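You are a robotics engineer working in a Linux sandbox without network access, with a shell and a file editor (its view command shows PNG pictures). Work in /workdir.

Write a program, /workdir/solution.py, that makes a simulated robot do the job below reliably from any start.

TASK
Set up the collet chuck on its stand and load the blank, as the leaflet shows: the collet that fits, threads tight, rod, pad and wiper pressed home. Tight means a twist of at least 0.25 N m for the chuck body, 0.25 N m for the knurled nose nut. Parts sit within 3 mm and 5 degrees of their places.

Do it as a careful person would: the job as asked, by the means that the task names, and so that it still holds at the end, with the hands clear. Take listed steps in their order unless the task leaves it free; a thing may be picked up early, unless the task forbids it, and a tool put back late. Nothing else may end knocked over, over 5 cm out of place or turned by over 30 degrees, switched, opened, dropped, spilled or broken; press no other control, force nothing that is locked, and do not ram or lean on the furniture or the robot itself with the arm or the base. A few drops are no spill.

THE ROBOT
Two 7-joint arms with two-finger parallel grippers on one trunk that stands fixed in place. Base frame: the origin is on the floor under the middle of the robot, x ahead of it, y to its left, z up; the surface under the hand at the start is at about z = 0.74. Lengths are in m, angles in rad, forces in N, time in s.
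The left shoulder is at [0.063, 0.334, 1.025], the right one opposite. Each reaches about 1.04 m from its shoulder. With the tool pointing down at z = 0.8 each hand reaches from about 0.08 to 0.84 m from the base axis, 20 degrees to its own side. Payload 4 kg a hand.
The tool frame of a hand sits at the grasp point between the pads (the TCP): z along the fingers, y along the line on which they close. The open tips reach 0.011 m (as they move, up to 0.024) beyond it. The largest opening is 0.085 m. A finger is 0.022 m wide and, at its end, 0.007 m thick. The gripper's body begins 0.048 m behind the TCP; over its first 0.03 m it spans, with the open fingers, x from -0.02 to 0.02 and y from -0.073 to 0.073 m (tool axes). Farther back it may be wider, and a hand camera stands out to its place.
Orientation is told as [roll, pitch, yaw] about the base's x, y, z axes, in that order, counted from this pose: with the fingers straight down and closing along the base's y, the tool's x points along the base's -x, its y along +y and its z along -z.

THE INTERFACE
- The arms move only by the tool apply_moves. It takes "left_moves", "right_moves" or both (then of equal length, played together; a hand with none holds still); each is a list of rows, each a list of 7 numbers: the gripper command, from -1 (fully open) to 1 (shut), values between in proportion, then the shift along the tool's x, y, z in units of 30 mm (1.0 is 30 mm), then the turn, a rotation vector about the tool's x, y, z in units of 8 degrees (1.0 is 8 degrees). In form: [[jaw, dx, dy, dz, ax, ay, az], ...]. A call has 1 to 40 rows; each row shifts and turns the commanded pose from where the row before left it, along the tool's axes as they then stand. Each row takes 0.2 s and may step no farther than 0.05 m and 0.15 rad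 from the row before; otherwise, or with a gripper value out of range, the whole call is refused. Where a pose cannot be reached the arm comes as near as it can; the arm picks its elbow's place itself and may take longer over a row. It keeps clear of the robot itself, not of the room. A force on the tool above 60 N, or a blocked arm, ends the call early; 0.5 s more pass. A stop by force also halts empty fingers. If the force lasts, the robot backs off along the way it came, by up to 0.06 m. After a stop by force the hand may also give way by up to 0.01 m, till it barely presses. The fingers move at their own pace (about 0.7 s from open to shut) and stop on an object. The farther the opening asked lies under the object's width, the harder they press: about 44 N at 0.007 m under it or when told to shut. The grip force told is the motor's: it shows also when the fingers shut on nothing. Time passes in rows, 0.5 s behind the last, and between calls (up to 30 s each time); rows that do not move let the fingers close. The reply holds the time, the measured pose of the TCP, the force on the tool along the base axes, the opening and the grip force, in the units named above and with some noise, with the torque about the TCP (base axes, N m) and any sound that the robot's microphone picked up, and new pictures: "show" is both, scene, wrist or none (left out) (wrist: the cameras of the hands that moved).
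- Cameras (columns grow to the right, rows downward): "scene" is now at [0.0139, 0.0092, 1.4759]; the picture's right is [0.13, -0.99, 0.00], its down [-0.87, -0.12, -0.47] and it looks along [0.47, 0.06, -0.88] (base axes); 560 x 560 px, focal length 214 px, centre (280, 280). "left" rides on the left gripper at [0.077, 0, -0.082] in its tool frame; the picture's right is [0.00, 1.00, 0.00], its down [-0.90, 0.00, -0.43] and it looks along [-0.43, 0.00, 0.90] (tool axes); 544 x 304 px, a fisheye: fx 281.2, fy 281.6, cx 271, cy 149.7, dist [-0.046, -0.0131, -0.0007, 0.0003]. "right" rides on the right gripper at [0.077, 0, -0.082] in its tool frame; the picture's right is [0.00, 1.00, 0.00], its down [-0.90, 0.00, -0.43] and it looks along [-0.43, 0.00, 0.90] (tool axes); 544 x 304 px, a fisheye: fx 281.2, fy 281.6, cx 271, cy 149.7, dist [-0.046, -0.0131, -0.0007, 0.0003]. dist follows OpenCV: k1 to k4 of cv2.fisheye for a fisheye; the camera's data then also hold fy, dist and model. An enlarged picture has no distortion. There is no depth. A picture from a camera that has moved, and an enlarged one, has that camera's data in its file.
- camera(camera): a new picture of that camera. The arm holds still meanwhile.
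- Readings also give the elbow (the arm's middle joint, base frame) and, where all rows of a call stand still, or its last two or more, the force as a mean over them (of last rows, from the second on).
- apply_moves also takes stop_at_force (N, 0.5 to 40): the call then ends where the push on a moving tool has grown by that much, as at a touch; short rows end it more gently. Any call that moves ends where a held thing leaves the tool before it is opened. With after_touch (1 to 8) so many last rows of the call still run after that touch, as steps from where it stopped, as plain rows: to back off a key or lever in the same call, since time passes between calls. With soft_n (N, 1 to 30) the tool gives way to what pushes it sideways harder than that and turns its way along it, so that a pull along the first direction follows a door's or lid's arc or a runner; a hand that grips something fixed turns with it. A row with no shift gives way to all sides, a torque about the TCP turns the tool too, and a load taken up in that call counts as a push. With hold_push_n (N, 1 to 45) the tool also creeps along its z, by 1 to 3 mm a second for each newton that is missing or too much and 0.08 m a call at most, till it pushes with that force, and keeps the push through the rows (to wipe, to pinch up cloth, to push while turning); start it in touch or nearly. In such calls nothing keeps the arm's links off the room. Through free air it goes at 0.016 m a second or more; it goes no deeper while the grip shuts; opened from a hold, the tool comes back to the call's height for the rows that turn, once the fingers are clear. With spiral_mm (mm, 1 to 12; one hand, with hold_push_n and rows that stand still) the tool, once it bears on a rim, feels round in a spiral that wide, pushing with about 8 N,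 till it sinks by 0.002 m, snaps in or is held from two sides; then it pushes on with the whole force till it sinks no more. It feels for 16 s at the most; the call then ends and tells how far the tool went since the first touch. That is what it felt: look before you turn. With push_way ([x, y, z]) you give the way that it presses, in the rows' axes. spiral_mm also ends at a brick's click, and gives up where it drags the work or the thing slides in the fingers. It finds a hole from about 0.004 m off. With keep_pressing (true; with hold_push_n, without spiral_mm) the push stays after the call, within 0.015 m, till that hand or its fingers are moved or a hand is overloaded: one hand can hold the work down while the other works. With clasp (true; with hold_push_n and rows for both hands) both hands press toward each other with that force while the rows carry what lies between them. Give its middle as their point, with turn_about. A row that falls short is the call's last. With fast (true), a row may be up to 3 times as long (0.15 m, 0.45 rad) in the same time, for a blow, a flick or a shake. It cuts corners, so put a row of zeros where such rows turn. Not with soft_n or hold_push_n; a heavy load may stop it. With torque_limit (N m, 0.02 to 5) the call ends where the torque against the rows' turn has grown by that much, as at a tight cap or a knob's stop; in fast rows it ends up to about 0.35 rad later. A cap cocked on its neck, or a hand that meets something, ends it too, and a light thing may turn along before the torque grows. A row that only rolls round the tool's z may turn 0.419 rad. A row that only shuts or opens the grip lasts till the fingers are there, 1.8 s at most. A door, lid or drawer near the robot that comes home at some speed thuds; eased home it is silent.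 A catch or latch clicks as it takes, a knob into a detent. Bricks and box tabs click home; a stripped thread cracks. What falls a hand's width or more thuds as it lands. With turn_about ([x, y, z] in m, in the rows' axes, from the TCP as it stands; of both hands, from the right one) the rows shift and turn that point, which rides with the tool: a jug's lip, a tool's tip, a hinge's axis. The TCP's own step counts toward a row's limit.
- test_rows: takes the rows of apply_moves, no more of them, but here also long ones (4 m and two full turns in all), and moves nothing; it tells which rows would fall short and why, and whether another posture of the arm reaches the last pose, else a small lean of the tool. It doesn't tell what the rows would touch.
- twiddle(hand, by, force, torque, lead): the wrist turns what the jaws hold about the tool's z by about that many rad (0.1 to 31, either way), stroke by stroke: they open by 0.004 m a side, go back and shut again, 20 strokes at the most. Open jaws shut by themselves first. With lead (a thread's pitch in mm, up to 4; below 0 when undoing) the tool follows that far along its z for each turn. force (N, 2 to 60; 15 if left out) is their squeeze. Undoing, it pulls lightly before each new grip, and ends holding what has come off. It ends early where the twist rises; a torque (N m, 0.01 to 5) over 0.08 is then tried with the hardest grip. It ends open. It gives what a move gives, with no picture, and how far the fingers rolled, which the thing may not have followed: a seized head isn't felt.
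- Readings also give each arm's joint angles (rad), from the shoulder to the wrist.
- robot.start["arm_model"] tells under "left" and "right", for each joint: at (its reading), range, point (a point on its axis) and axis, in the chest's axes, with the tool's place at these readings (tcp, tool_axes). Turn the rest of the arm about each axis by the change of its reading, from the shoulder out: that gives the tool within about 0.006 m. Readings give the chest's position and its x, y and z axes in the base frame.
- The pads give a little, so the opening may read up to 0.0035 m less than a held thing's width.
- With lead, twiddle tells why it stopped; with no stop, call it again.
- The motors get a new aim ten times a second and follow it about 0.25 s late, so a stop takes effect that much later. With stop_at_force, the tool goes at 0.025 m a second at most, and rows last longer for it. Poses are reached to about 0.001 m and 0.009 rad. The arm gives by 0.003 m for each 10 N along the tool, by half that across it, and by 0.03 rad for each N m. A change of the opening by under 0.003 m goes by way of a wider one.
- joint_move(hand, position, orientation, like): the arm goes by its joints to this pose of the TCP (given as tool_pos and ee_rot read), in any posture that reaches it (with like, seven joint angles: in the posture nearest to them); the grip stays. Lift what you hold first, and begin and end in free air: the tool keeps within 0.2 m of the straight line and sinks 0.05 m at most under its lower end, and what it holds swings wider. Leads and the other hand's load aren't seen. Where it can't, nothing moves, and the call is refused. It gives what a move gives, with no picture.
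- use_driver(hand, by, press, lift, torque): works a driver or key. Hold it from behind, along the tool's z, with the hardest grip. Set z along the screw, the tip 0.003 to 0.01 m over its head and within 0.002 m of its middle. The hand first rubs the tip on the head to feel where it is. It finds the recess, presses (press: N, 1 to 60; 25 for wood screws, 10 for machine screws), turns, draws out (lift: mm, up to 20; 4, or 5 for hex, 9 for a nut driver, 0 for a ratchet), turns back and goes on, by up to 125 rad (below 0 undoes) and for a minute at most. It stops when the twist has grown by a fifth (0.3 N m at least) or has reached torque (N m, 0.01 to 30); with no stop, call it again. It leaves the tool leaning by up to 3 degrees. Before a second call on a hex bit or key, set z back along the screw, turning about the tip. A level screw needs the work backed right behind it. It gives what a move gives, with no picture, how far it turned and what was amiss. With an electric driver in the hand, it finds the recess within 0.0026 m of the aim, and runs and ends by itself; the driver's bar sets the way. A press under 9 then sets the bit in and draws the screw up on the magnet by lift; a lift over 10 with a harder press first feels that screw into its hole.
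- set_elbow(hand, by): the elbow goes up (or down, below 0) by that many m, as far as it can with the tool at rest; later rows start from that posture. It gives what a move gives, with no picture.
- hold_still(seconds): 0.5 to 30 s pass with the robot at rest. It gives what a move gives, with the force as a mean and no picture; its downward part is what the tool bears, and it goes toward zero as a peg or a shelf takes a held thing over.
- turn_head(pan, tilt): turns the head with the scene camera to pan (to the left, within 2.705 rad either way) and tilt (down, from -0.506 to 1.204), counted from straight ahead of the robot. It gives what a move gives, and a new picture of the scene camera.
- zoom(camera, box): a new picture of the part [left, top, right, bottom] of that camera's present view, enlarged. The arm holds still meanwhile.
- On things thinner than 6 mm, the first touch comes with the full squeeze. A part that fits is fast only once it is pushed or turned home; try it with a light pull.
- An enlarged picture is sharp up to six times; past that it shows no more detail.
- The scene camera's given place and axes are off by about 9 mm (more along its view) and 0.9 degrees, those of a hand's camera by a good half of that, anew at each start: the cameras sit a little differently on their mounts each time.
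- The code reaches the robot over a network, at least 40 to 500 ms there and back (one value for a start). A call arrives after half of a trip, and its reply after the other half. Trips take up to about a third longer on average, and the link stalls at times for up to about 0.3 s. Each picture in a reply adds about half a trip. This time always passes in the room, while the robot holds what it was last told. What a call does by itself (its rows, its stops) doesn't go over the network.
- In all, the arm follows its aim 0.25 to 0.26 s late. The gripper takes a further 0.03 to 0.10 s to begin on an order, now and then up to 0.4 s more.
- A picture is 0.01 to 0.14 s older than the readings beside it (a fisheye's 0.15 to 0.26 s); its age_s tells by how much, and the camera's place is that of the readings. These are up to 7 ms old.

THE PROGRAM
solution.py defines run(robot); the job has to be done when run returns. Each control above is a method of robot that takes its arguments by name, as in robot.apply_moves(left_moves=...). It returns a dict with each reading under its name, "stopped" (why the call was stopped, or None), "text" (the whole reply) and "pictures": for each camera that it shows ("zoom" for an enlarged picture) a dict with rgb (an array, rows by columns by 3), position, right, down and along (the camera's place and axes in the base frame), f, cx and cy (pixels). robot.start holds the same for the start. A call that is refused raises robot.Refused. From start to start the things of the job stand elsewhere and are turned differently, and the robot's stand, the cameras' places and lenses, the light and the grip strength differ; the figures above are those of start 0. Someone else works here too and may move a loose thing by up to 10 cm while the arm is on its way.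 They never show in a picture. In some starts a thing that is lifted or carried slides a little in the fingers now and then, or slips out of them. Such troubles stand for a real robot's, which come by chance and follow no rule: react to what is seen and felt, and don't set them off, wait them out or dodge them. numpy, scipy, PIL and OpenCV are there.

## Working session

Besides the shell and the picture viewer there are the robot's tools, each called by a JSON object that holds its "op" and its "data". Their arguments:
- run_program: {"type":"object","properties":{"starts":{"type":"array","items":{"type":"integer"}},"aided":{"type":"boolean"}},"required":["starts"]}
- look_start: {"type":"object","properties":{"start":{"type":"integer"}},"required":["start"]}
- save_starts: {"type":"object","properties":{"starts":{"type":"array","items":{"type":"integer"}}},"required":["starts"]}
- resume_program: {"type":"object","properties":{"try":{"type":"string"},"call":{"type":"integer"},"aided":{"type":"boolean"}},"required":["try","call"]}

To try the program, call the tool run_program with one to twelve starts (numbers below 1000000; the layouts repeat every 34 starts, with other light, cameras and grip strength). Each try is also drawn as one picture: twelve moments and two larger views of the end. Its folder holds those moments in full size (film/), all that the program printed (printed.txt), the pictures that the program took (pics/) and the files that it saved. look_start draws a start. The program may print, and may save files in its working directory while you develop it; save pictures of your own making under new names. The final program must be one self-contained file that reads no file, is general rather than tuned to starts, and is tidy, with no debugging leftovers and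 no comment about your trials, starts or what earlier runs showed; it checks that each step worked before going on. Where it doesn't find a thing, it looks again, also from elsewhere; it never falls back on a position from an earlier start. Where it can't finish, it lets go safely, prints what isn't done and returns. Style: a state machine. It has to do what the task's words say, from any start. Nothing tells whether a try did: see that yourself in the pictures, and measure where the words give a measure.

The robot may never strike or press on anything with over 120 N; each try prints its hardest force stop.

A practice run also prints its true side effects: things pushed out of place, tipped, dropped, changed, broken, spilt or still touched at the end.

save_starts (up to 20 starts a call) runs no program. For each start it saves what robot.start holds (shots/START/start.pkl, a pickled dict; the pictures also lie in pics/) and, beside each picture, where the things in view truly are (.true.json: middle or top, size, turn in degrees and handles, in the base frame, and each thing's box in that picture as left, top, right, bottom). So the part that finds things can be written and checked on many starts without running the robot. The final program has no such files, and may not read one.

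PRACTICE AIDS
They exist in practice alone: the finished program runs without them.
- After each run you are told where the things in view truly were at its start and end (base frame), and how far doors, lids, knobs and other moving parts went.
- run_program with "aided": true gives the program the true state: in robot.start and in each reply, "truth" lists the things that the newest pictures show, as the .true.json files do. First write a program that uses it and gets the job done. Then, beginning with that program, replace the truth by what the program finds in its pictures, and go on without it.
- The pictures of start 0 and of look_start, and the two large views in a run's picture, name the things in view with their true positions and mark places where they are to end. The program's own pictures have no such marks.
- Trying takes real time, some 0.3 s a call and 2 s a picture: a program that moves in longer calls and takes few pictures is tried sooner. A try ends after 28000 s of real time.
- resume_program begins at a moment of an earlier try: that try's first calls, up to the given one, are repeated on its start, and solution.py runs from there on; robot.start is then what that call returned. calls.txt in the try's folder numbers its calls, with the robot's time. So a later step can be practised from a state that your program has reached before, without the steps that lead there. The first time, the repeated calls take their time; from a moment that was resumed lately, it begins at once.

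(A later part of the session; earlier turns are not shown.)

{"op": "run_program", "data": {"starts": [35,37,39,42,44,46], "aided": true}}

```text
start 35: the program ran to its end; ended at 463 s after 166 calls; force stops 0; side effects: none; picture: runs/015_start35/film.png
truly, at the start (base frame, m): blue spacer ring middle [0.638, 0.488, 0.745], turned -113.0 degrees; red band collet middle [0.54, 0.084, 0.761], turned 96.0 degrees; slim sleeve blank middle [0.41, 0.048, 0.775], turned 3.0 degrees; bronze thrust ring middle [0.559, 0.591, 0.744], turned 172.0 degrees; stop rod middle [0.635, 0.27, 0.762], turned -114.0 degrees; brass stop pad middle [0.47, 0.291, 0.747], turned 133.0 degrees; chuck body middle [0.512, 0.494, 0.771], turned 54.0 degrees; knurled nose nut middle [0.679, 0.091, 0.758], turned 110.0 degrees; orange wiper ring middle [0.75, -0.141, 0.747], turned 126.0 degrees; green band collet middle [0.56, -0.01, 0.761], turned -90.0 degrees; stop rod holder middle [0.56, 0.33, 0.749], turned -90.0 degrees
truly, at the end (base frame, m): blue spacer ring middle [0.638, 0.488, 0.745], turned -113.0 degrees; red band collet middle [0.54, 0.084, 0.761], turned 96.0 degrees; slim sleeve blank middle [0.41, 0.048, 0.775], turned 3.0 degrees; bronze thrust ring middle [0.559, 0.591, 0.744], turned 172.0 degrees; stop rod middle [0.621, 0.079, 0.75], turned -18.0 degrees; brass stop pad middle [0.47, 0.291, 0.747], turned 133.0 degrees; chuck body middle [0.512, 0.494, 0.771], turned 54.0 degrees; knurled nose nut middle [0.679, 0.091, 0.758], turned 110.0 degrees; orange wiper ring middle [0.75, -0.141, 0.747], turned 126.0 degrees; stop rod holder middle [0.56, 0.33, 0.749], turned -90.0 degrees
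PICK: no hand gets at the stop rod
PICK: no hand gets at the stop rod
PICK: no hand gets at the stop rod
PICK: no hand gets at the stop rod
PICK: no hand gets at the stop rod
PICK: no hand gets at the stop rod
PICK: no hand gets at the stop rod
PICK: no hand gets at the stop rod
PICK: no hand gets at the stop rod
Not done: stop rod, brass stop pad, blue spacer ring, chuck body, red band collet, sleeve blank, bronze thrust ring, knurled nose nut, orange wiper ring.

start 37: the program ran to its end; ended at 1536 s after 608 calls; force stops 0; side effects: none; picture: runs/015_start37/film.png
truly, at the start (base frame, m): blue spacer ring middle [0.441, 0.039, 0.745], turned -104.0 degrees; red band collet middle [0.714, -0.072, 0.761], turned -3.0 degrees; slim sleeve blank middle [0.755, -0.33, 0.775], turned -42.0 degrees; bronze thrust ring middle [0.579, 0.103, 0.744], turned 177.0 degrees; stop rod middle [0.627, 0.171, 0.762], turned -65.0 degrees; brass stop pad middle [0.726, -0.003, 0.747], turned 77.0 degrees; chuck body middle [0.483, 0.246, 0.771], turned -179.0 degrees; knurled nose nut middle [0.444, -0.054, 0.758], turned 174.0 degrees; orange wiper ring middle [0.485, -0.3, 0.747], turned 70.0 degrees; green band collet middle [0.56, -0.16, 0.761], turned -90.0 degrees; stop rod holder middle [0.56, 0.18, 0.749], turned -90.0 degrees
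truly, at the end (base frame, m): blue spacer ring middle [0.596, 0.01, 0.785], turned -97.0 degrees; red band collet middle [0.596, 0.01, 0.848], turned -151.0 degrees; slim sleeve blank middle [0.844, 0.285, 0.753], turned -3.0 degrees; bronze thrust ring middle [0.575, 0.111, 0.744], turned -180.0 degrees; stop rod middle [0.595, 0.01, 0.81], turned -24.0 degrees; brass stop pad middle [0.595, 0.01, 0.829], turned 66.0 degrees; chuck body middle [0.595, 0.01, 0.821], turned -102.0 degrees; knurled nose nut middle [0.444, -0.054, 0.758], turned 174.0 degrees; orange wiper ring middle [0.485, -0.3, 0.747], turned 70.0 degrees
PICK: no hand gets at the sleeve blank
PICK: no hand gets at the sleeve blank
PICK: no hand gets at the sleeve blank
PICK: no hand gets at the sleeve blank
PICK: no hand gets at the sleeve blank
PICK: no hand gets at the sleeve blank
PICK: no hand gets at the sleeve blank
PICK: no hand gets at the sleeve blank
PICK: no hand gets at the sleeve blank
Not done: sleeve blank, bronze thrust ring, knurled nose nut, orange wiper ring.

start 39: the program ran to its end; ended at 2186 s after 807 calls; force stops 0; side effects: none; picture: runs/015_start39/film.png
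truly, at the start (base frame, m): blue spacer ring middle [0.426, 0.028, 0.745], turned 124.0 degrees; red band collet middle [0.478, -0.074, 0.761], turned -143.0 degrees; slim sleeve blank middle [0.402, -0.097, 0.775], turned 164.0 degrees; bronze thrust ring middle [0.663, 0.184, 0.744], turned 85.0 degrees; stop rod middle [0.621, 0.131, 0.762], turned 121.0 degrees; brass stop pad middle [0.589, 0.009, 0.747], turned -57.0 degrees; chuck body middle [0.668, 0.347, 0.771], turned 19.0 degrees; knurled nose nut middle [0.706, -0.22, 0.758], turned 64.0 degrees; orange wiper ring middle [0.651, -0.39, 0.747], turned 116.0 degrees; stop rod holder middle [0.56, 0.08, 0.749], turned -90.0 degrees; green band collet middle [0.56, -0.26, 0.761], turned -90.0 degrees
truly, at the end (base frame, m): blue spacer ring middle [0.595, -0.089, 0.785], turned 18.0 degrees; red band collet middle [0.595, -0.089, 0.848], turned -147.0 degrees; slim sleeve blank middle [0.595, -0.089, 0.871], turned 42.0 degrees; bronze thrust ring middle [0.596, -0.09, 0.868], turned 28.0 degrees; stop rod middle [0.595, -0.09, 0.81], turned 124.0 degrees; brass stop pad middle [0.595, -0.09, 0.829], turned -9.0 degrees; chuck body middle [0.595, -0.09, 0.821], turned 16.0 degrees; knurled nose nut middle [0.595, -0.09, 0.861], turned 104.0 degrees; orange wiper ring middle [0.595, -0.09, 0.881], turned -164.0 degrees; tee-handle hex key middle [0.59, 0.815, 0.795], turned 0.0 degrees; key holder middle [0.59, 0.815, 0.762], turned -90.0 degrees
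PICK: no hand gets at the stop rod
PICK: no hand gets at the stop rod
The chuck is set up and the blank is loaded.

start 42: the program ran to its end; ended at 703 s after 242 calls; force stops 0; side effects: ck rod is still touched; picture: runs/015_start42/film.png
truly, at the start (base frame, m): blue spacer ring middle [0.769, 0.196, 0.745], turned 176.0 degrees; red band collet middle [0.727, -0.163, 0.761], turned 131.0 degrees; slim sleeve blank middle [0.715, -0.232, 0.775], turned 71.0 degrees; bronze thrust ring middle [0.632, 0.214, 0.744], turned 148.0 degrees; stop rod middle [0.611, 0.022, 0.762], turned -114.0 degrees; brass stop pad middle [0.609, 0.295, 0.747], turned -36.0 degrees; chuck body middle [0.718, 0.314, 0.771], turned 138.0 degrees; knurled nose nut middle [0.428, -0.046, 0.758], turned -39.0 degrees; orange wiper ring middle [0.599, -0.281, 0.747], turned 75.0 degrees; green band collet middle [0.61, -0.21, 0.761], turned -90.0 degrees; stop rod holder middle [0.61, 0.13, 0.749], turned -90.0 degrees
truly, at the end (base frame, m): blue spacer ring middle [0.769, 0.196, 0.745], turned 176.0 degrees; red band collet middle [0.728, -0.17, 0.761], turned 128.0 degrees; slim sleeve blank middle [0.715, -0.232, 0.775], turned 71.0 degrees; bronze thrust ring middle [0.632, 0.214, 0.744], turned 148.0 degrees; stop rod middle [0.318, 0.58, 1.022], turned 98.0 degrees; brass stop pad middle [0.609, 0.295, 0.747], turned -36.0 degrees; chuck body middle [0.718, 0.314, 0.771], turned 138.0 degrees; knurled nose nut middle [0.428, -0.046, 0.758], turned -39.0 degrees; orange wiper ring middle [0.599, -0.281, 0.747], turned 75.0 degrees
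PICK: the fingers did not close on the stop rod
PICK: the fingers did not close on the stop rod
PICK: the fingers did not close on the stop rod
PICK: the fingers did not close on the stop rod
PICK: the fingers did not close on the stop rod
PICK: the fingers did not close on the stop rod
PICK: the fingers did not close on the stop rod
PICK: the fingers did not close on the stop rod
PICK: the fingers did not close on the stop rod
Not done: stop rod, brass stop pad, blue spacer ring, chuck body, red band collet, sleeve blank, bronze thrust ring, knurled nose nut, orange wiper ring.

start 44: the program ran to its end; ended at 1964 s after 830 calls; force stops 0; side effects: none; picture: runs/015_start44/film.png
truly, at the start (base frame, m): blue spacer ring middle [0.416, 0.03, 0.745], turned 21.0 degrees; red band collet middle [0.546, -0.425, 0.761], turned 110.0 degrees; slim sleeve blank middle [0.589, -0.32, 0.775], turned 122.0 degrees; bronze thrust ring middle [0.434, 0.344, 0.744], turned -114.0 degrees; stop rod middle [0.702, 0.104, 0.762], turned 138.0 degrees; brass stop pad middle [0.417, -0.058, 0.747], turned 9.0 degrees; chuck body middle [0.536, -0.133, 0.771], turned -26.0 degrees; knurled nose nut middle [0.683, -0.086, 0.758], turned -14.0 degrees; orange wiper ring middle [0.641, -0.247, 0.747], turned 141.0 degrees; stop rod holder middle [0.56, 0.13, 0.749], turned -90.0 degrees; green band collet middle [0.56, -0.21, 0.761], turned -90.0 degrees
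truly, at the end (base frame, m): blue spacer ring middle [0.595, -0.04, 0.785], turned 136.0 degrees; red band collet middle [0.595, -0.04, 0.848], turned 146.0 degrees; slim sleeve blank middle [0.595, -0.04, 0.871], turned 158.0 degrees; bronze thrust ring middle [0.595, -0.039, 0.868], turned -148.0 degrees; stop rod middle [0.595, -0.04, 0.81], turned 106.0 degrees; brass stop pad middle [0.595, -0.04, 0.829], turned 15.0 degrees; chuck body middle [0.595, -0.04, 0.821], turned -81.0 degrees; knurled nose nut middle [0.595, -0.04, 0.861], turned -28.0 degrees; orange wiper ring middle [0.595, -0.04, 0.881], turned 139.0 degrees; tee-handle hex key middle [0.59, 0.865, 0.795], turned 0.0 degrees
ALIGN: the left hand did not arrive: stopped in row 9 (left hand): the held thing left the tool; the commanded pose is now the measured one
ALIGN: the left hand did not arrive: stopped in row 18 (left hand): the held thing left the tool; the commanded pose is now the measured one
ALIGN: the right hand did not arrive: stopped in row 22 (right hand): the held thing left the tool; the commanded pose is now the measured one
ALIGN: the left hand did not arrive: stopped in row 9 (left hand): the held thing left the tool; the commanded pose is now the measured one
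ALIGN: the right hand did not arrive: stopped in row 7 (right hand): the held thing left the tool; the commanded pose is now the measured one
The chuck is set up and the blank is loaded.

start 46: the program ran to its end; ended at 1740 s after 509 calls; force stops 0; side effects: none; picture: runs/015_start46/film.png
truly, at the start (base frame, m): blue spacer ring middle [0.654, 0.234, 0.745], turned 76.0 degrees; red band collet middle [0.558, -0.269, 0.761], turned -132.0 degrees; slim sleeve blank middle [0.67, -0.335, 0.775], turned -129.0 degrees; bronze thrust ring middle [0.72, 0.371, 0.744], turned -135.0 degrees; stop rod middle [0.526, 0.04, 0.762], turned -98.0 degrees; brass stop pad middle [0.522, 0.098, 0.747], turned 135.0 degrees; chuck body middle [0.801, 0.304, 0.771], turned -160.0 degrees; knurled nose nut middle [0.644, -0.111, 0.758], turned 20.0 degrees; orange wiper ring middle [0.442, -0.022, 0.747], turned 60.0 degrees; green band collet middle [0.56, -0.16, 0.761], turned -90.0 degrees; stop rod holder middle [0.56, 0.18, 0.749], turned -90.0 degrees; chuck leaflet middle [0.839, -0.006, 0.873], turned -82.0 degrees
truly, at the end (base frame, m): blue spacer ring middle [0.654, 0.234, 0.745], turned 76.0 degrees; red band collet middle [0.558, -0.269, 0.761], turned -132.0 degrees; slim sleeve blank middle [0.67, -0.335, 0.775], turned -129.0 degrees; bronze thrust ring middle [0.72, 0.371, 0.744], turned -135.0 degrees; stop rod middle [0.558, 0.035, 0.773], turned -103.0 degrees; brass stop pad middle [0.522, 0.098, 0.747], turned 135.0 degrees; chuck body middle [0.801, 0.304, 0.771], turned -160.0 degrees; knurled nose nut middle [0.644, -0.111, 0.758], turned 20.0 degrees; orange wiper ring middle [0.442, -0.022, 0.747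], turned 60.0 degrees
PICK: no hand gets at the stop rod
SEARCH: the left hand did not arrive: it fell short
PICK: no hand gets at the stop rod
PICK: no hand gets at the stop rod
PICK: no hand gets at the stop rod
PICK: no hand gets at the stop rod
PICK: no hand gets at the stop rod
PICK: no hand gets at the stop rod
PICK: no hand gets at the stop rod
Not done: stop rod, brass stop pad, blue spacer ring, chuck body, red band collet, sleeve blank, bronze thrust ring, knurled nose nut, orange wiper ring.
```

```bash
cd /workdir && for s in 35 46; do echo "=== $s"; grep -n -A14 "DROP" runs/015_start$s/log.txt | cut -c1-200 | head -24; done; echo; grep -A60 "DROP" runs/015_start42/log.txt | cut -c1-200 | head -60; cat dev/pics.py dev/common.py
```

```text
=== 35
40:== DROP stop rod 7
41-  #39 92.5 l apply16 p [598.3 167.6 133.3] spin 2.4 lean 0.050 F [-0.9 -0.6 -1. ] w 12.0 J [ 0.5  0.8  0.4  1.3 -0.4  1.1 -0.5]
42-      MOVED stop rod [0.598, 0.166, 0.846] [0.608, 0.075, 0.757] 81
43-  #40 93.8 l apply1 p [598.4 167.7 133.4] spin 2.4 lean 0.050 F [ 0.4 -0.5  0.4] w 41.4
44-      MOVED stop rod [0.608, 0.075, 0.757] [0.621, 0.079, 0.75] 103
45-== RECOVER stop rod (call 41) cpu 21
46-  #42 96.5 l apply1 p [598.4 167.7 133.3] spin 2.4 lean 0.050 F [ 0.5 -0.7 -0.1] w 41.4
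47-  #43 98.2 l apply5 p [597.1 168.4 184. ] spin 2.4 lean 0.050 F [ 0.6  0.4 -0.3] w 41.4
48-== SEARCH stop rod (call 43) cpu 21
49-  #44 99.8 l apply4 p [596.5 159.3 157.7] spin 2.4 lean 0.001 F [-0.2  0.7  0.2] w 85.3
50-  #47 104.7 l apply16 p [596.7 157.9 159.1] spin 4.2 lean 0.002 F [ 1.  -0.3  0.1] w 85.3 J [ 0.3  0.7 -0.   1.3  0.   1.1  1. ]
51-    @49 examine [595.8 159.5] 0.16 [604.  139.7  84.2] tilt 173.2 | T [621.  79.  10.] tilt 103 yaw -18.0 cpu 18
52-  #50 124.1 l apply4 p [597.5 168.2 178.6] spin 4.2 lean 0.002 F [ 0.5 -0.4 -0.2] w 84.8
53-  #52 130.9 l apply7 p [628.5 122.8 120.4] spin 4.2 lean 0.005 F [ 0.  -1.2  0.1] w 84.8
54-  #55 135.8 l apply16 p [628.  122.  139.3] spin 2.4 lean 0.004 F [0.5 0.4 0. ] w 85.3 J [ 0.5  0.9  0.4  1.1 -0.3  1.2 -0.6]
=== 46
45:== DROP stop rod 28
46-  #44 94.0 r apply14 p [569.   21.6 131.8] spin 4.0 lean 0.012 F [ 0.1 -0.2 -0.9] w 11.9 J [ 0.7  0.9  0.2  1.1 -0.2  1.2 -0.8]
47-      MOVED stop rod [0.57, 0.022, 0.846] [0.558, 0.035, 0.773] 43
48-  #45 95.4 r apply1 p [569.   21.7 132.1] spin 4.0 lean 0.012 F [-0.3 -1.1 -0.5] w 42.3
49-== RECOVER stop rod (call 46) cpu 23
50-  #47 98.1 r apply1 p [569.   21.6 132. ] spin 4.0 lean 0.012 F [ 0.3  0.3 -0.2] w 42.3
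51-  #48 99.9 r apply5 p [568.2  21.9 182.7] spin 4.0 lean 0.012 F [-0.3 -0.3 -0.6] w 42.3
52-== SEARCH stop rod (call 48) cpu 23
53-  #49 101.7 r apply5 p [595.7  10.3 157.7] spin 4.0 lean 0.009 F [0.  0.3 0. ] w 85.0
54-  #52 106.7 r apply16 p [593.9  10.  157.8] spin 2.2 lean 0.007 F [0.  0.6 0.9] w 85.0 J [ 0.5  0.9 -0.1  0.9  0.1  1.3  0.9]
55-    @54 examine [594.8  10.4] 0.0 [   0.    0. -718.] tilt 0.0 | T [558.  35.  33.] tilt 43 yaw -103.0 cpu 16
56-  #55 125.1 r apply5 p [568.8  21.9 181. ] spin 2.2 lean 0.004 F [ 0.2 -0.7 -0.3] w 85.0
57-  #57 133.2 r apply12 p [ 758.5 -124.8  117.9] spin 2.2 lean 0.093 F [-1.   0.4  0.7] w 85.0
58-  #60 138.2 r apply16 p [ 760.1 -123.1  120.2] spin 4.1 lean 0.092 F [ 0.2 -0.5  0.5] w 85.0 J [ 0.3  1.2  0.2  0.5 -0.1  1.4 -0.9]
59-    @62 examine [ 767.5 -121.5] 0.29 [ 791.3 -147.2   37.1] tilt 84.3 | T [558.  35.  33.] tilt 43 yaw -103.0 cpu 14

== DROP stop rod 4
  #45 83.8 r apply14 p [643.2 -36.3 132.8] spin 4.1 lean 0.034 F [ 1.   0.4 -1.4] w 11.6 J [ 0.6  1.   0.3  0.8 -0.2  1.4 -0.8]
      MOVED stop rod [0.643, -0.037, 0.845] [0.736, -0.125, 0.751] 98
  #46 85.0 r apply1 p [643.2 -36.3 132.9] spin 4.1 lean 0.034 F [-0.3  0.6  0.1] w 42.3
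      MOVED stop rod [0.736, -0.125, 0.751] [0.749, -0.121, 0.75] 103
== RECOVER stop rod (call 47) cpu 22
  #48 87.3 r apply1 p [643.2 -36.3 132.8] spin 4.1 lean 0.034 F [ 0.5  0.3 -0.4] w 42.3
  #49 88.9 r apply5 p [643.2 -36.6 183.9] spin 4.1 lean 0.034 F [ 0.1 -0.3  0.7] w 42.3
== SEARCH stop rod (call 49) cpu 22
  #50 90.3 r apply4 p [644.4 -39.5 157.7] spin 4.1 lean 0.003 F [ 0.3 -0.5  0. ] w 84.8
  #53 94.4 r apply16 p [644.7 -40.2 157.6] spin 2.3 lean 0.002 F [-0.2 -0.8  0.8] w 84.8 J [ 0.4  1.  -0.1  0.8  0.1  1.4  0.9]
    @55 examine [644.8 -40.1] 0.0 [   0.    0. -718.] tilt 0.0 | T [ 749. -121.   10.] tilt 103 yaw 16.0 cpu 18
  #56 113.3 r apply4 p [642.8 -36.7 180.2] spin 2.3 lean 0.002 F [ 1.1 -0.2  0.7] w 84.8
  #58 120.0 r apply9 p [ 744.7 -123.6  119.7] spin 2.3 lean 0.058 F [ 0.6  0.2 -0.5] w 84.8
  #61 124.2 r apply16 p [ 745.2 -123.2  119.5] spin 4.1 lean 0.064 F [ 1.2 -0.1  0.4] w 84.8 J [ 0.3  1.1  0.2  0.5 -0.2  1.4 -0.9]
    @63 examine [ 750.5 -121.2] 0.63 [ 749.  -121.1   10.2] tilt 102.6 | T [ 749. -121.   10.] tilt 103 yaw 16.0 cpu 14
== PICK stop rod (call 63) cpu 58
  #64 144.5 r apply27 p [ 327.6 -577.8  302. ] spin 4.1 lean 0.004 F [-0.1 -0.5 -0.7] w 84.8 J [-0.2  0.2  0.6  1.7 -0.1  1.3 -0.8]
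  #65 152.8 l apply33 p [ 752.2 -118.2   75.3] spin 3.9 lean 0.597 F [ 0.4  0.4 -0.2] w 27.8 J [ 0.3  1.3 -0.5  0.5 -0.1  1.   1. ]
    @66 fit stop rod 0.63 [ 750.4 -121.5   10.7] tilt 102.6 tool [-49.1   2.2  38.9] | T [ 749. -121.   10.] tilt 103 yaw 16.0
      MOVED red band collet [0.728, -0.165, 0.761] [0.728, -0.168, 0.761] 0
  #67 154.5 l apply4 p [ 750.4 -121.2   38.5] spin 3.9 lean 0.597 F [ 0.7  0.  -0.5] w 27.8
    @68 fit stop rod 0.69 [ 749.8 -121.3   11.3] tilt 102.6 tool [-30.4   0.5   6.4] | T [ 749. -121.   10.] tilt 103 yaw 16.0
  #69 156.0 l apply3 p [ 749.5 -121.6   27.9] spin 3.9 lean 0.603 F [-1.2  0.4 -0.9] w 27.8
  #70 156.9 l apply2 p [ 749.3 -120.4   27.5] spin 3.9 lean 0.603 F [-0.7  0.7  0.5] w 27.8
  #71 157.9 l apply2 p [ 750.  -121.6   27.2] spin 3.9 lean 0.600 F [-0.2 -0.7 -1.1] w 27.8
  #72 158.9 l apply2 p [ 749.6 -120.8   29.1] spin 3.9 lean 0.597 F [-0.4  0.5 -0.7] w 27.8
  #73 159.9 l apply2 p [ 750.7 -121.1   27.1] spin 3.9 lean 0.597 F [ 0.2  0.7 -1.2] w 27.8
  #74 160.8 l apply2 p [ 749.4 -121.4   28.4] spin 3.9 lean 0.604 F [ 0.6 -0.2  1.2] w 27.8
  #75 161.8 l apply2 p [ 750.  -120.7   28.3] spin 3.9 lean 0.597 F [ 0.  -0.1  0.4] w 27.8
  #76 162.8 l apply1 p [ 749.9 -120.7   28.1] spin 3.9 lean 0.597 F [-0.6  0.5  0.6] w 21.3
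!! TROUBLE the fingers did not close on the stop rod | T [ 750. -121.   10.] tilt 102 yaw 16.0
== RECOVER stop rod (call 76) cpu 60
  #77 163.7 l apply1 p [ 749.9 -120.7   28.2] spin 3.9 lean 0.597 F [ 0.1 -0.2 -0.4] w 37.9
  #78 165.3 l apply5 p [ 749.2 -120.9   77.1] spin 3.9 lean 0.599 F [-0.5  0.4  0.6] w 37.9
== SEARCH stop rod (call 78) cpu 60
  #79 173.4 l apply34 p [330.4 579.4 301.6] spin 3.9 lean 0.002 F [ 0.3 -0.7 -0.3] w 37.9 J [-0.7  0.2  0.1  1.7 -0.   1.3  0.8]
  #80 179.1 r apply24 p [ 734.7 -125.8  178.9] spin 3.9 lean 0.093 F [ 0.5 -1.1 -0.3] w 84.8 J [ 0.3  1.   0.2  0.6 -0.1  1.4 -0.7]
  #82 185.7 r apply6 p [ 743.  -122.   120.2] spin 3.9 lean 0.059 F [-0.5  0.   0. ] w 84.8
  #85 190.1 r apply16 p [ 744.1 -123.   119.6] spin 2.1 lean 0.060 F [ 0.  -0.1  0.3] w 84.8 J [ 0.3  1.1 -0.1  0.5  0.1  1.4  1. ]
    @87 examine [ 749.2 -121.2] 0.6 [ 749.8 -120.8    9.9] tilt 102.6 | T [ 750. -121.   10.] tilt 102 yaw 16.0 cpu 14
== PICK stop rod (call 87) cpu 79
  #88 209.8 r apply27 p [ 327.3 -577.7  299.9] spin 2.1 lean 0.004 F [ 0.7  0.3 -0.1] w 84.8 J [-0.6  0.1  0.2  1.7 -0.   1.3  1.1]
  #89 218.1 l apply34 p [ 753.3 -117.9   75.5] spin 3.9 lean 0.698 F [-1.2 -0.2  0.7] w 28.0 J [ 0.2  1.3 -0.5  0.7 -0.1  0.8  1.1]
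    @90 fit stop rod 0.69 [ 750.9 -121.    10.1] tilt 102.6 tool [-53.5   3.3  34.1] | T [ 750. -121.   10.] tilt 102 yaw 16.0
  #91 219.8 l apply4 p [ 749.7 -119.4   38.5] spin 3.9 lean 0.702 F [ 0.5 -0.8  0. ] w 28.0
    @92 fit stop rod 0.65 [ 750.2 -121.1   10.2] tilt 102.6 tool [-30.2  -0.4   5.3] | T [ 750. -121.   10.] tilt 102 yaw 16.0
  #93 221.3 l apply3 p [ 749.7 -120.6   26.6] spin 3.9 lean 0.698 F [ 0.8 -0.2  0.4] w 28.0
  #94 222.2 l apply2 p [ 749.7 -119.2   27.9] spin 3.9 lean 0.700 F [0.7 0.  0.5] w 28.0
  #95 223.2 l apply2 p [ 750.8 -120.5   27.1] spin 3.9 lean 0.698 F [-0.1  0.2  0. ] w 28.0
  #96 224.2 l apply2 p [ 749.7 -120.4   27. ] spin 3.9 lean 0.698 F [0.9 0.9 0. ] w 28.0
  #97 225.1 l apply2 p [ 750.1 -119.8   27.9] spin 3.9 lean 0.705 F [0.4 0.  1.5] w 28.0
  #98 226.1 l apply1 p [ 750.4 -120.    27.4] spin 3.9 lean 0.707 F [ 0.8 -0.1  0.5] w 21.2
!! TROUBLE the fingers did not close on the stop rod | T [ 750. -121.   10.] tilt 102 yaw 16.0
== RECOVER stop rod (call 98) cpu 81
  #99 227.1 l apply1 p [ 750.  -120.    27.3] spin 3.9 lean 0.707 F [0.7 1.1 0.5] w 36.6
  #100 228.6 l apply5 p [ 749.9 -120.1   77.7] spin 3.9 lean 0.707 F [-0.6  0.2 -0.5] w 36.6
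== SEARCH stop rod (call 100) cpu 81
  #101 237.1 l apply34 p [325.8 577.  301.1] spin 3.9 lean 0.006 F [ 0.7 -0.6  0.1] w 36.6 J [-0.7  0.1  0.   1.7 -0.   1.3  0.8]
  #102 242.7 r apply24 p [ 733.6 -124.5  177.3] spin 3.9 lean 0.086 F [-0.4 -1.4 -0.4] w 84.8 J [ 0.3  1.   0.2  0.6 -0.2  1.5 -0.7]
exec(open('/workdir/dev/common.py').read())
# usage: pics.py cols size run:calls ...
cols,S=int(sys.argv[1]),int(sys.argv[2]); ims=[]
for a in sys.argv[3:]:
    r,c=a.split(':'); rg=[[int(x) for x in (p.split('-')*2)[:2]] for p in c.split(',')]
    for e in events(r):
        if any(lo<=e['n']<=hi for lo,hi in rg):
            im=cv2.imread(e['file'])[...,::-1].copy(); cv2.putText(im,f"{r[9:]}: {e['n']} {e['state']}",(2,22),0,.8,(255,0,255),2); ims.append(im)
tile(ims,cols,S)
import pickle,glob,sys,time
def load(*names):
    return ''.join(open(f).read() for f in sorted(glob.glob('/workdir/src/*.py')))
exec(load())
np.set_printoptions(suppress=True,linewidth=200,precision=2)
BY={s.name:s for s in LOOSE}; BY['slim sleeve blank']=BLANK; del BY['sleeve blank']; BY['stand']=STAND
def true_pose(T,n):
    if n=='stand': return Pose.upright(np.array(T['stop rod holder']['centre'])+[.035,-.17,0])
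    return Pose.upright(T[n]['centre'])
def tile(ims,cols,S,out='/workdir/pics/m1.png'):
    ims=[cv2.resize(i,(S,S),interpolation=cv2.INTER_AREA) for i in ims]; ims+=[ims[0]*0]*(-len(ims)%cols)
    cv2.imwrite(out,np.vstack([np.hstack(ims[i:i+cols]) for i in range(0,len(ims),cols)])[...,::-1])
def events(run):
    EV=pickle.load(open(f'/workdir/runs/{run}/ev.pkl','rb')); fs=sorted(glob.glob(f'/workdir/runs/{run}/pics/*_zoom.png'),key=lambda f:int(f.split('/')[-1].split('_')[0]))[-len(EV):]
    for e,f in zip(EV,fs): e['file']=f; e['run']=run
    return EV
def view_of(e):
    e['pic']['rgb']=cv2.imread(e['file'])[...,::-1].copy(); return View(e['pic'],e['mount'])
def draw(im,v,so,pose,others=(),col=(255,0,255)):
    for u in v.project(v.edges(so,pose,others)[0]): cv2.circle(im,tuple(np.rint(u).astype(int)),1,col,-1)
    return im
def view_of(e):
    pic=dict(e['pic']); pic['rgb']=cv2.imread(e['file'])[...,::-1].copy(); p,A=e['pose']
    scr=[] if e['cam']=='scene' else [p+np.array(list(product(*box)))*[1,side,1]@A.T for box in Arm.hull(e['width'])[:4] for side in(-1,1)]
    v=View(pic,e['mount'],scr); v.rgb=pic['rgb']; return v
def truth_of(e,name=None):
    name=name or e['part']; return next(t for n,t in e['truth'].items() if n.endswith(name))
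SOL={s.name:s for s in LOOSE}; STEP={s.solid.name:s for s in STEPS}
```

```bash
cd /workdir && grep -E "==|examine|TROUBLE|MOVED" runs/015_start39/log.txt | cut -c1-170 | head -70
```

```text
== SURVEY  (call 0) cpu 1
== CALIBRATE  (call 11) cpu 11
== NEXT_STEP  (call 28) cpu 17
== LOCATE stop rod (call 28) cpu 17
== PICK stop rod (call 31) cpu 19
== INSPECT stop rod (call 43) cpu 20
== DROP stop rod 2
      MOVED stop rod [0.596, -0.092, 0.847] [0.547, -0.006, 0.751] 93
      MOVED stop rod [0.547, -0.006, 0.751] [0.549, -0.008, 0.75] 103
== RECOVER stop rod (call 48) cpu 21
== SEARCH stop rod (call 50) cpu 21
    @57 examine [596.  -90.4] 0.0 [   0.    0. -718.] tilt 0.0 | T [549.  -8.  10.] tilt 103 yaw -101.0 cpu 18
    @65 examine [547.6  -7.1] 0.65 [548.5  -7.   10.5] tilt 102.6 | T [549.  -8.  10.] tilt 103 yaw -101.0 cpu 15
== PICK stop rod (call 65) cpu 58
!! TROUBLE no hand gets at the stop rod | T [549.  -8.  10.] tilt 103 yaw -101.0
== RECOVER stop rod (call 65) cpu 58
== SEARCH stop rod (call 67) cpu 58
    @75 examine [550.1  -5.8] 0.66 [548.8  -7.   10.6] tilt 102.6 | T [549.  -8.  10.] tilt 103 yaw -101.0 cpu 15
== PICK stop rod (call 75) cpu 77
!! TROUBLE no hand gets at the stop rod | T [549.  -8.  10.] tilt 103 yaw -101.0
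== RECOVER stop rod (call 75) cpu 78
== SEARCH stop rod (call 77) cpu 78
    @85 examine [548.7  -6.7] 0.64 [548.6  -7.   10.5] tilt 102.6 | T [549.  -8.  10.] tilt 103 yaw -101.0 cpu 14
== PICK stop rod (call 85) cpu 96
== INSPECT stop rod (call 96) cpu 97
== SET_DOWN stop rod (call 98) cpu 98
== LOCATE stop rod (call 103) cpu 98
== SEARCH stop rod (call 103) cpu 98
    @111 examine [ 539.4 -451.6] 0.64 [ 539.3 -451.4   10.4] tilt 102.6 | T [ 539. -452.   10.] tilt 102 yaw -147.0 cpu 16
== PICK stop rod (call 111) cpu 119
== INSPECT stop rod (call 121) cpu 120
== SET_DOWN stop rod (call 123) cpu 120
== LOCATE stop rod (call 127) cpu 121
== PICK stop rod (call 129) cpu 123
== INSPECT stop rod (call 135) cpu 125
== ALIGN stop rod (call 137) cpu 126
== INSERT stop rod (call 141) cpu 127
== VERIFY stop rod (call 146) cpu 127
== NEXT_STEP stop rod (call 148) cpu 127
== LOCATE brass stop pad (call 148) cpu 127
== PICK brass stop pad (call 150) cpu 131
== INSPECT brass stop pad (call 159) cpu 135
== DROP brass stop pad 58
      MOVED brass stop pad [0.594, -0.032, 0.858] [0.592, 0.01, 0.747] 180
== RECOVER brass stop pad (call 164) cpu 136
== SEARCH brass stop pad (call 166) cpu 136
    @174 examine [591.7  11.4] 0.89 [592.3  11.1   7.2] tilt 180.0 | T [592.  10.   7.] tilt 180 yaw 66.0 cpu 3
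== PICK brass stop pad (call 174) cpu 142
== INSPECT brass stop pad (call 180) cpu 146
== SET_DOWN brass stop pad (call 182) cpu 147
      MOVED brass stop pad [0.541, -0.45, 0.754] [0.541, -0.451, 0.75] 90
== LOCATE brass stop pad (call 187) cpu 148
== SEARCH brass stop pad (call 187) cpu 148
    @195 examine [ 540.1 -449.8] 0.83 [ 541.  -450.4   10.3] tilt 90.0 | T [ 541. -451.   10.] tilt 90 yaw -14.0 cpu 2
== PICK brass stop pad (call 195) cpu 154
== INSPECT brass stop pad (call 205) cpu 155
== SET_DOWN brass stop pad (call 207) cpu 156
== LOCATE brass stop pad (call 211) cpu 156
== PICK brass stop pad (call 213) cpu 159
== INSPECT brass stop pad (call 225) cpu 160
== ALIGN brass stop pad (call 227) cpu 161
== INSERT brass stop pad (call 237) cpu 162
== VERIFY brass stop pad (call 241) cpu 162
== NEXT_STEP brass stop pad (call 243) cpu 163
== LOCATE blue spacer ring (call 243) cpu 163
== PICK blue spacer ring (call 245) cpu 166
== INSPECT blue spacer ring (call 253) cpu 168
== DROP blue spacer ring 28
      MOVED blue spacer ring [0.573, -0.074, 0.861] [0.511, -0.034, 0.745] 180
== RECOVER blue spacer ring (call 258) cpu 169
```

```bash
cd /workdir && grep -E "examine" runs/015_start46/log.txt | head -12 | cut -c1-150;  grep -E "examine" runs/015_start37/log.txt | tail -12 | cut -c1-150; grep -E "examine" runs/015_start35/log.txt | head -4 | cut -c1-150
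```

```text
    @54 examine [594.8  10.4] 0.0 [   0.    0. -718.] tilt 0.0 | T [558.  35.  33.] tilt 43 yaw -103.0 cpu 16
    @62 examine [ 767.5 -121.5] 0.29 [ 791.3 -147.2   37.1] tilt 84.3 | T [558.  35.  33.] tilt 43 yaw -103.0 cpu 14
    @68 examine [622.8  52.1] 0.0 [   0.    0. -718.] tilt 0.0 | T [558.  35.  33.] tilt 43 yaw -103.0 cpu 13
    @74 examine [560.9 -10.2] 0.13 [554.2  -1.5  44.3] tilt 153.7 | T [558.  35.  33.] tilt 43 yaw -103.0 cpu 13
    @90 examine [601.6  49.5] 0.0 [   0.    0. -718.] tilt 0.0 | T [558.  35.  33.] tilt 43 yaw -103.0 cpu 13
    @96 examine [571.1  53.1] 0.61 [558.   35.5  33.2] tilt 43.4 | T [558.  35.  33.] tilt 43 yaw -103.0 cpu 12
    @106 examine [629.6 -17.6] 0.16 [634.1 -27.9  45.9] tilt 141.3 | T [558.  35.  33.] tilt 43 yaw -103.0 cpu 16
    @112 examine [589.6  49.5] 0.18 [593.1  57.2  39.6] tilt 63.3 | T [558.  35.  33.] tilt 43 yaw -103.0 cpu 18
    @118 examine [630.8  41.5] 0.14 [602.1  53.3  36.8] tilt 52.8 | T [558.  35.  33.] tilt 43 yaw -103.0 cpu 15
    @124 examine [594.8  10.4] 0.0 [   0.    0. -718.] tilt 0.0 | T [558.  35.  33.] tilt 43 yaw -103.0 cpu 20
    @140 examine [ 815.  -175.3] 0.32 [ 792.5 -170.    25.7] tilt 108.8 | T [558.  35.  33.] tilt 43 yaw -103.0 cpu 16
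    @150 examine [809.3 -64.5] 0.17 [779.9 -79.5  10.3] tilt 102.6 | T [558.  35.  33.] tilt 43 yaw -103.0 cpu 15
    @497 examine [595.1   9.9] 0.23 [607.8  15.8 151.8] tilt 42.8 | T [844. 285.  13.] tilt 90 yaw -3.0 cpu 18
    @505 examine [632.3   3.7] 0.15 [646.3  12.   54.1] tilt 42.4 | T [844. 285.  13.] tilt 90 yaw -3.0 cpu 12
    @511 examine [579.9 -12.6] 0.1 [556.3  -0.9  46.8] tilt 75.9 | T [844. 285.  13.] tilt 90 yaw -3.0 cpu 11
    @527 examine [847.  282.8] 0.69 [844.4 285.5  12.5] tilt 90.0 | T [844. 285.  13.] tilt 90 yaw -3.0 cpu 10
    @537 examine [844.3 285.2] 0.7 [844.3 285.7  12.4] tilt 90.0 | T [844. 285.  13.] tilt 90 yaw -3.0 cpu 1
    @547 examine [845.6 285.1] 0.7 [844.2 285.7  12.6] tilt 90.0 | T [844. 285.  13.] tilt 90 yaw -3.0 cpu 11
    @557 examine [843.7 285.4] 0.7 [844.  285.5  12.4] tilt 90.0 | T [844. 285.  13.] tilt 90 yaw -3.0 cpu 1
    @567 examine [843.9 285.6] 0.69 [844.1 285.4  12.2] tilt 90.0 | T [844. 285.  13.] tilt 90 yaw -3.0 cpu 11
    @577 examine [843.6 285.4] 0.69 [844.1 285.7  12.4] tilt 90.0 | T [844. 285.  13.] tilt 90 yaw -3.0 cpu 12
    @587 examine [845.8 285.3] 0.7 [844.1 285.8  12.5] tilt 90.0 | T [844. 285.  13.] tilt 90 yaw -3.0 cpu 10
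    @597 examine [844.4 285.9] 0.68 [844.2 285.7  12.4] tilt 90.0 | T [844. 285.  13.] tilt 90 yaw -3.0 cpu 12
    @607 examine [845.8 285.8] 0.69 [844.2 285.6  12.4] tilt 90.0 | T [844. 285.  13.] tilt 90 yaw -3.0 cpu 14
    @49 examine [595.8 159.5] 0.16 [604.  139.7  84.2] tilt 173.2 | T [621.  79.  10.] tilt 103 yaw -18.0 cpu 18
    @57 examine [628.2 122.3] 0.0 [   0.    0. -718.] tilt 0.0 | T [621.  79.  10.] tilt 103 yaw -18.0 cpu 14
    @63 examine [569.  122.3] 0.16 [574.3 107.   39.3] tilt 160.3 | T [621.  79.  10.] tilt 103 yaw -18.0 cpu 14
    @69 examine [631.2 176.1] 0.0 [   0.    0. -718.] tilt 0.0 | T [621.  79.  10.] tilt 103 yaw -18.0 cpu 13
```

```bash
cd /workdir && grep -E "examine" runs/015_start35/log.txt | awk '$5>0.45 || $6>0.45' | head -8 | cut -c1-150; OMP_NUM_THREADS=1 python3 dev/pics.py 4 380 015_start46:56,92,95 015_start37:523,526 015_start35:51 015_start42:57,59,68 015_start39:61
```

```text
    @49 examine [595.8 159.5] 0.16 [604.  139.7  84.2] tilt 173.2 | T [621.  79.  10.] tilt 103 yaw -18.0 cpu 18
    @57 examine [628.2 122.3] 0.0 [   0.    0. -718.] tilt 0.0 | T [621.  79.  10.] tilt 103 yaw -18.0 cpu 14
    @63 examine [569.  122.3] 0.16 [574.3 107.   39.3] tilt 160.3 | T [621.  79.  10.] tilt 103 yaw -18.0 cpu 14
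    @69 examine [631.2 176.1] 0.0 [   0.    0. -718.] tilt 0.0 | T [621.  79.  10.] tilt 103 yaw -18.0 cpu 13
    @85 examine [622.1  78.6] 0.71 [621.9  78.4  10.9] tilt 102.6 | T [621.  79.  10.] tilt 103 yaw -18.0 cpu 3
    @95 examine [621.   78.3] 0.71 [621.9  78.2  11.2] tilt 102.6 | T [621.  79.  10.] tilt 103 yaw -18.0 cpu 2
    @105 examine [621.2  78.6] 0.7 [621.7  78.3  10.9] tilt 102.6 | T [621.  79.  10.] tilt 103 yaw -18.0 cpu 2
    @115 examine [621.4  78.3] 0.71 [621.7  78.2  10.6] tilt 102.6 | T [621.  79.  10.] tilt 103 yaw -18.0 cpu 3
```

View /workdir/pics/m1.png

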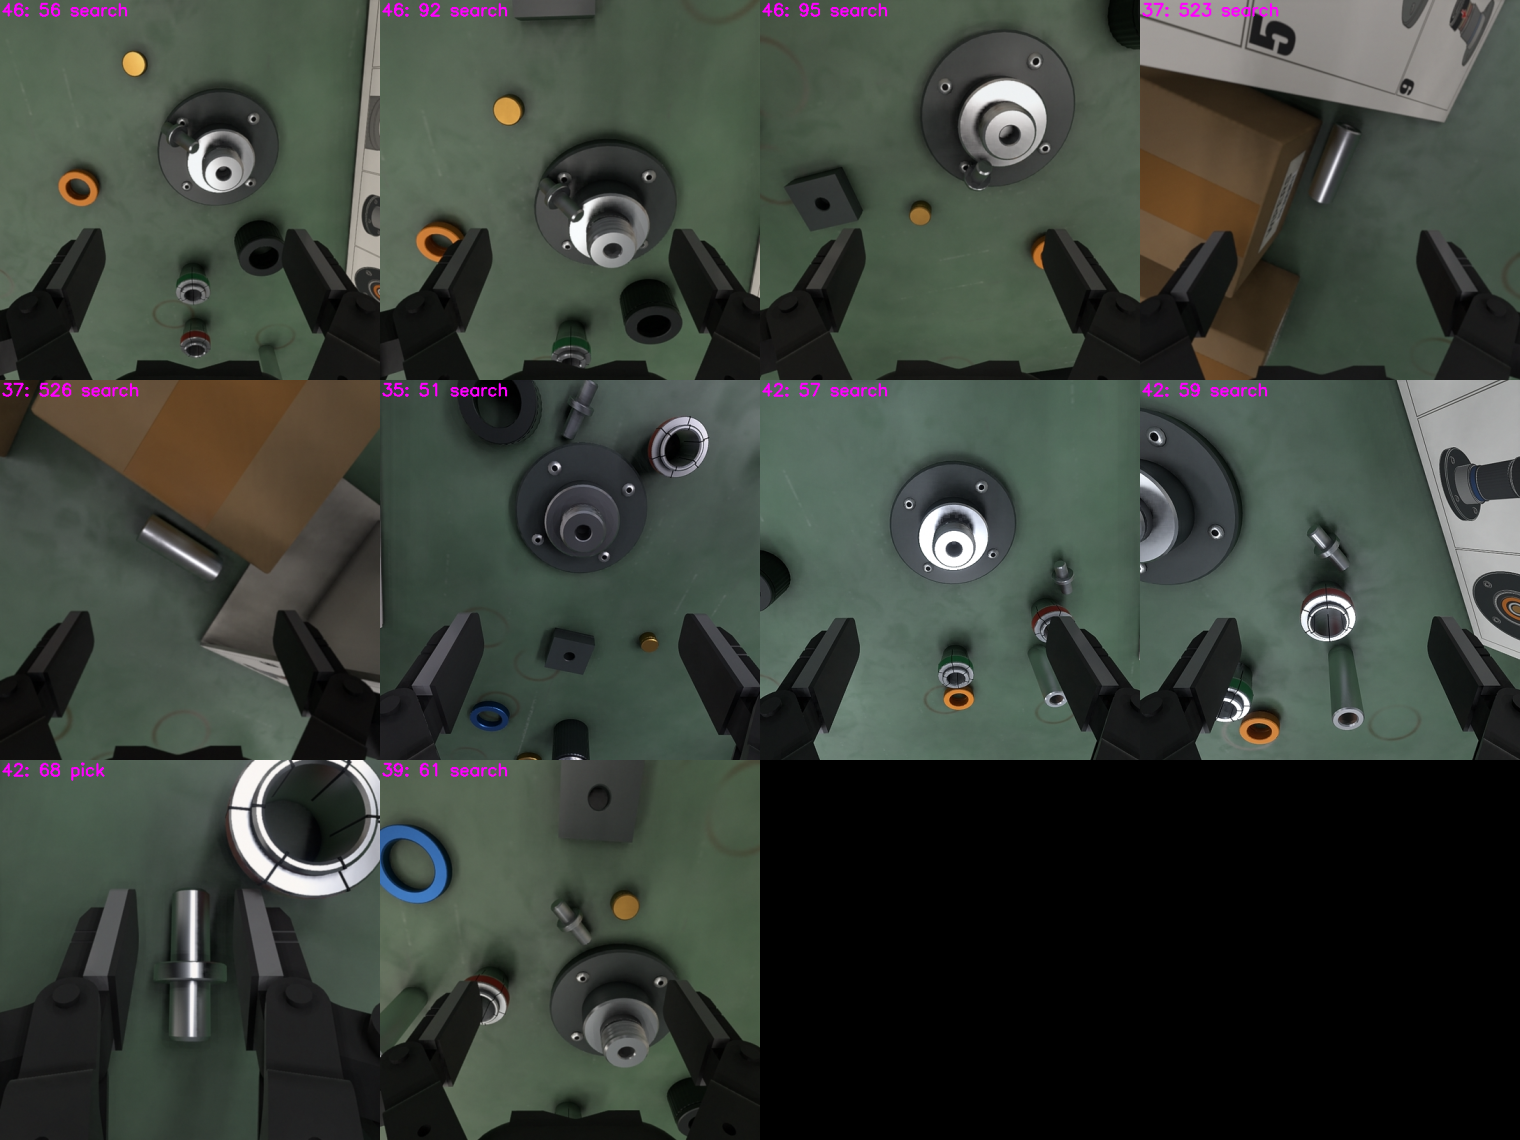

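```bash
cd /workdir && ls shots runs | head -90 | tr '\n' ' '; cat dev/t7.py dev/ed.py; du -sh runs
```

```text
runs: 001_start0 003_start0 004_start0 005_start0 006_start0 007_start0 008_start1 008_start10 008_start11 008_start12 008_start2 008_start3 008_start4 008_start5 008_start6 008_start7 008_start8 008_start9 009_start3 009_start6 010_start3 011_start1 011_start10 011_start11 011_start12 011_start2 011_start3 011_start4 011_start5 011_start6 011_start7 011_start8 011_start9 012_start2 012_start7 013_start35 013_start39 013_start42 013_start43 013_start44 013_start46 014_start35 014_start37 014_start39 014_start42 014_start44 014_start46 015_start35 015_start37 015_start39 015_start42 015_start44 015_start46  shots: 0 1 10 11 12 13 2 3 34 35 36 37 4 5 6 7 8 9 exec(open('/workdir/dev/common.py').read())
from multiprocessing import Pool
cv2.setNumThreads(1)
SOL['stand']=STAND
def cases(pat):
    for r in sorted(glob.glob('/workdir/runs/'+pat)):
        EV=events(r.split('/')[-1]); ex=[e for e in EV if 'place' in e]
        for i in range(0,len(ex),4): yield ex[i:i+4]
def bench_of(e):
    b=Bench(); b.stand=Pose.upright(e['stand']); b.loose={SOL[n]:Pose(*p) for n,p in e['loose'].items()}; b.seats={SOL[n]:v for n,v in e.get('seats',{'stand':0}).items()}; b.lost=SOL[e['part']]; return b
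def go(a):
    es,name=a; e=es[-1]; so=SOL[name or e['part']]; b=bench_of(e); place=e['place']; vs=[view_of(x) for x in es]; t0=time.process_time()
    low,high=(STEP[so.name].seat-20*MM,b.top) if apart(place,b.stand.foot)<.01 else (0,15*MM)
    low,high=at_height(place,BENCH+low),at_height(place,BENCH+high+so.extent)
    for v in vs[::2]: v.disregard(p.place(s.shell) for s,p in b.loose.items())
    m=identify(so,vs[::2],vs[1::2],low,high,b.around(place,b.stand)); t=truth_of(e,so.name)
    there=apart(np.array(t['centre']),place)<.03
    if not m.pose: return f"{e['run'][9:]}:{e['n']} {so.name.split()[-2 if 'ring' in so.name else -1][:4]} {'' if there else 'NEG '}none"
    tl=np.degrees(so.righted(m.pose).tilt); tt=min(t['tilt'],180-t['tilt']) if so.reversible else t['tilt']; err=length(so.middle(m.pose)-t['centre'])*1000
    return f"{e['run'][9:]}:{e['n']} {so.name.split()[-2 if 'ring' in so.name else -1][:4]} {m.score:.2f} "+(f"e{err:.0f} t{tt}"+(f" BAD{tl:.0f}" if err>3.5 or abs(tl-tt)>4 else '') if there else f'NEG t{tl:.0f}')+f" {time.process_time()-t0:.0f}s"
if __name__=='__main__':
    cs=[c for c in cases(sys.argv[1]) if len(sys.argv)<3 or any(k in c[0]['part'] for k in sys.argv[2].split(','))]
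    with Pool(2) as p: out=p.map(go,[(c,sys.argv[3] if len(sys.argv)>3 else None) for c in cs],1)
    print(' | '.join(sorted(out,key=lambda s:s.split()[1])))
def sub(f,*pairs):
    s=open(f).read()
    for a,b in zip(pairs[::2],pairs[1::2]):
        assert a in s,(f,a); s=s.replace(a,b)
    open(f,'w').write(s)
def cut(f,a,b,new):
    s=open(f).read(); i=s.index(a); j=s.index(b,i+1); open(f,'w').write(s[:i]+new+s[j:])
H,P,V,B,A,J=['/workdir/src/'+n+'.py' for n in('10_head','20_parts','30_view','40_bench','50_arm','60_job')]
1.8G	runs
```

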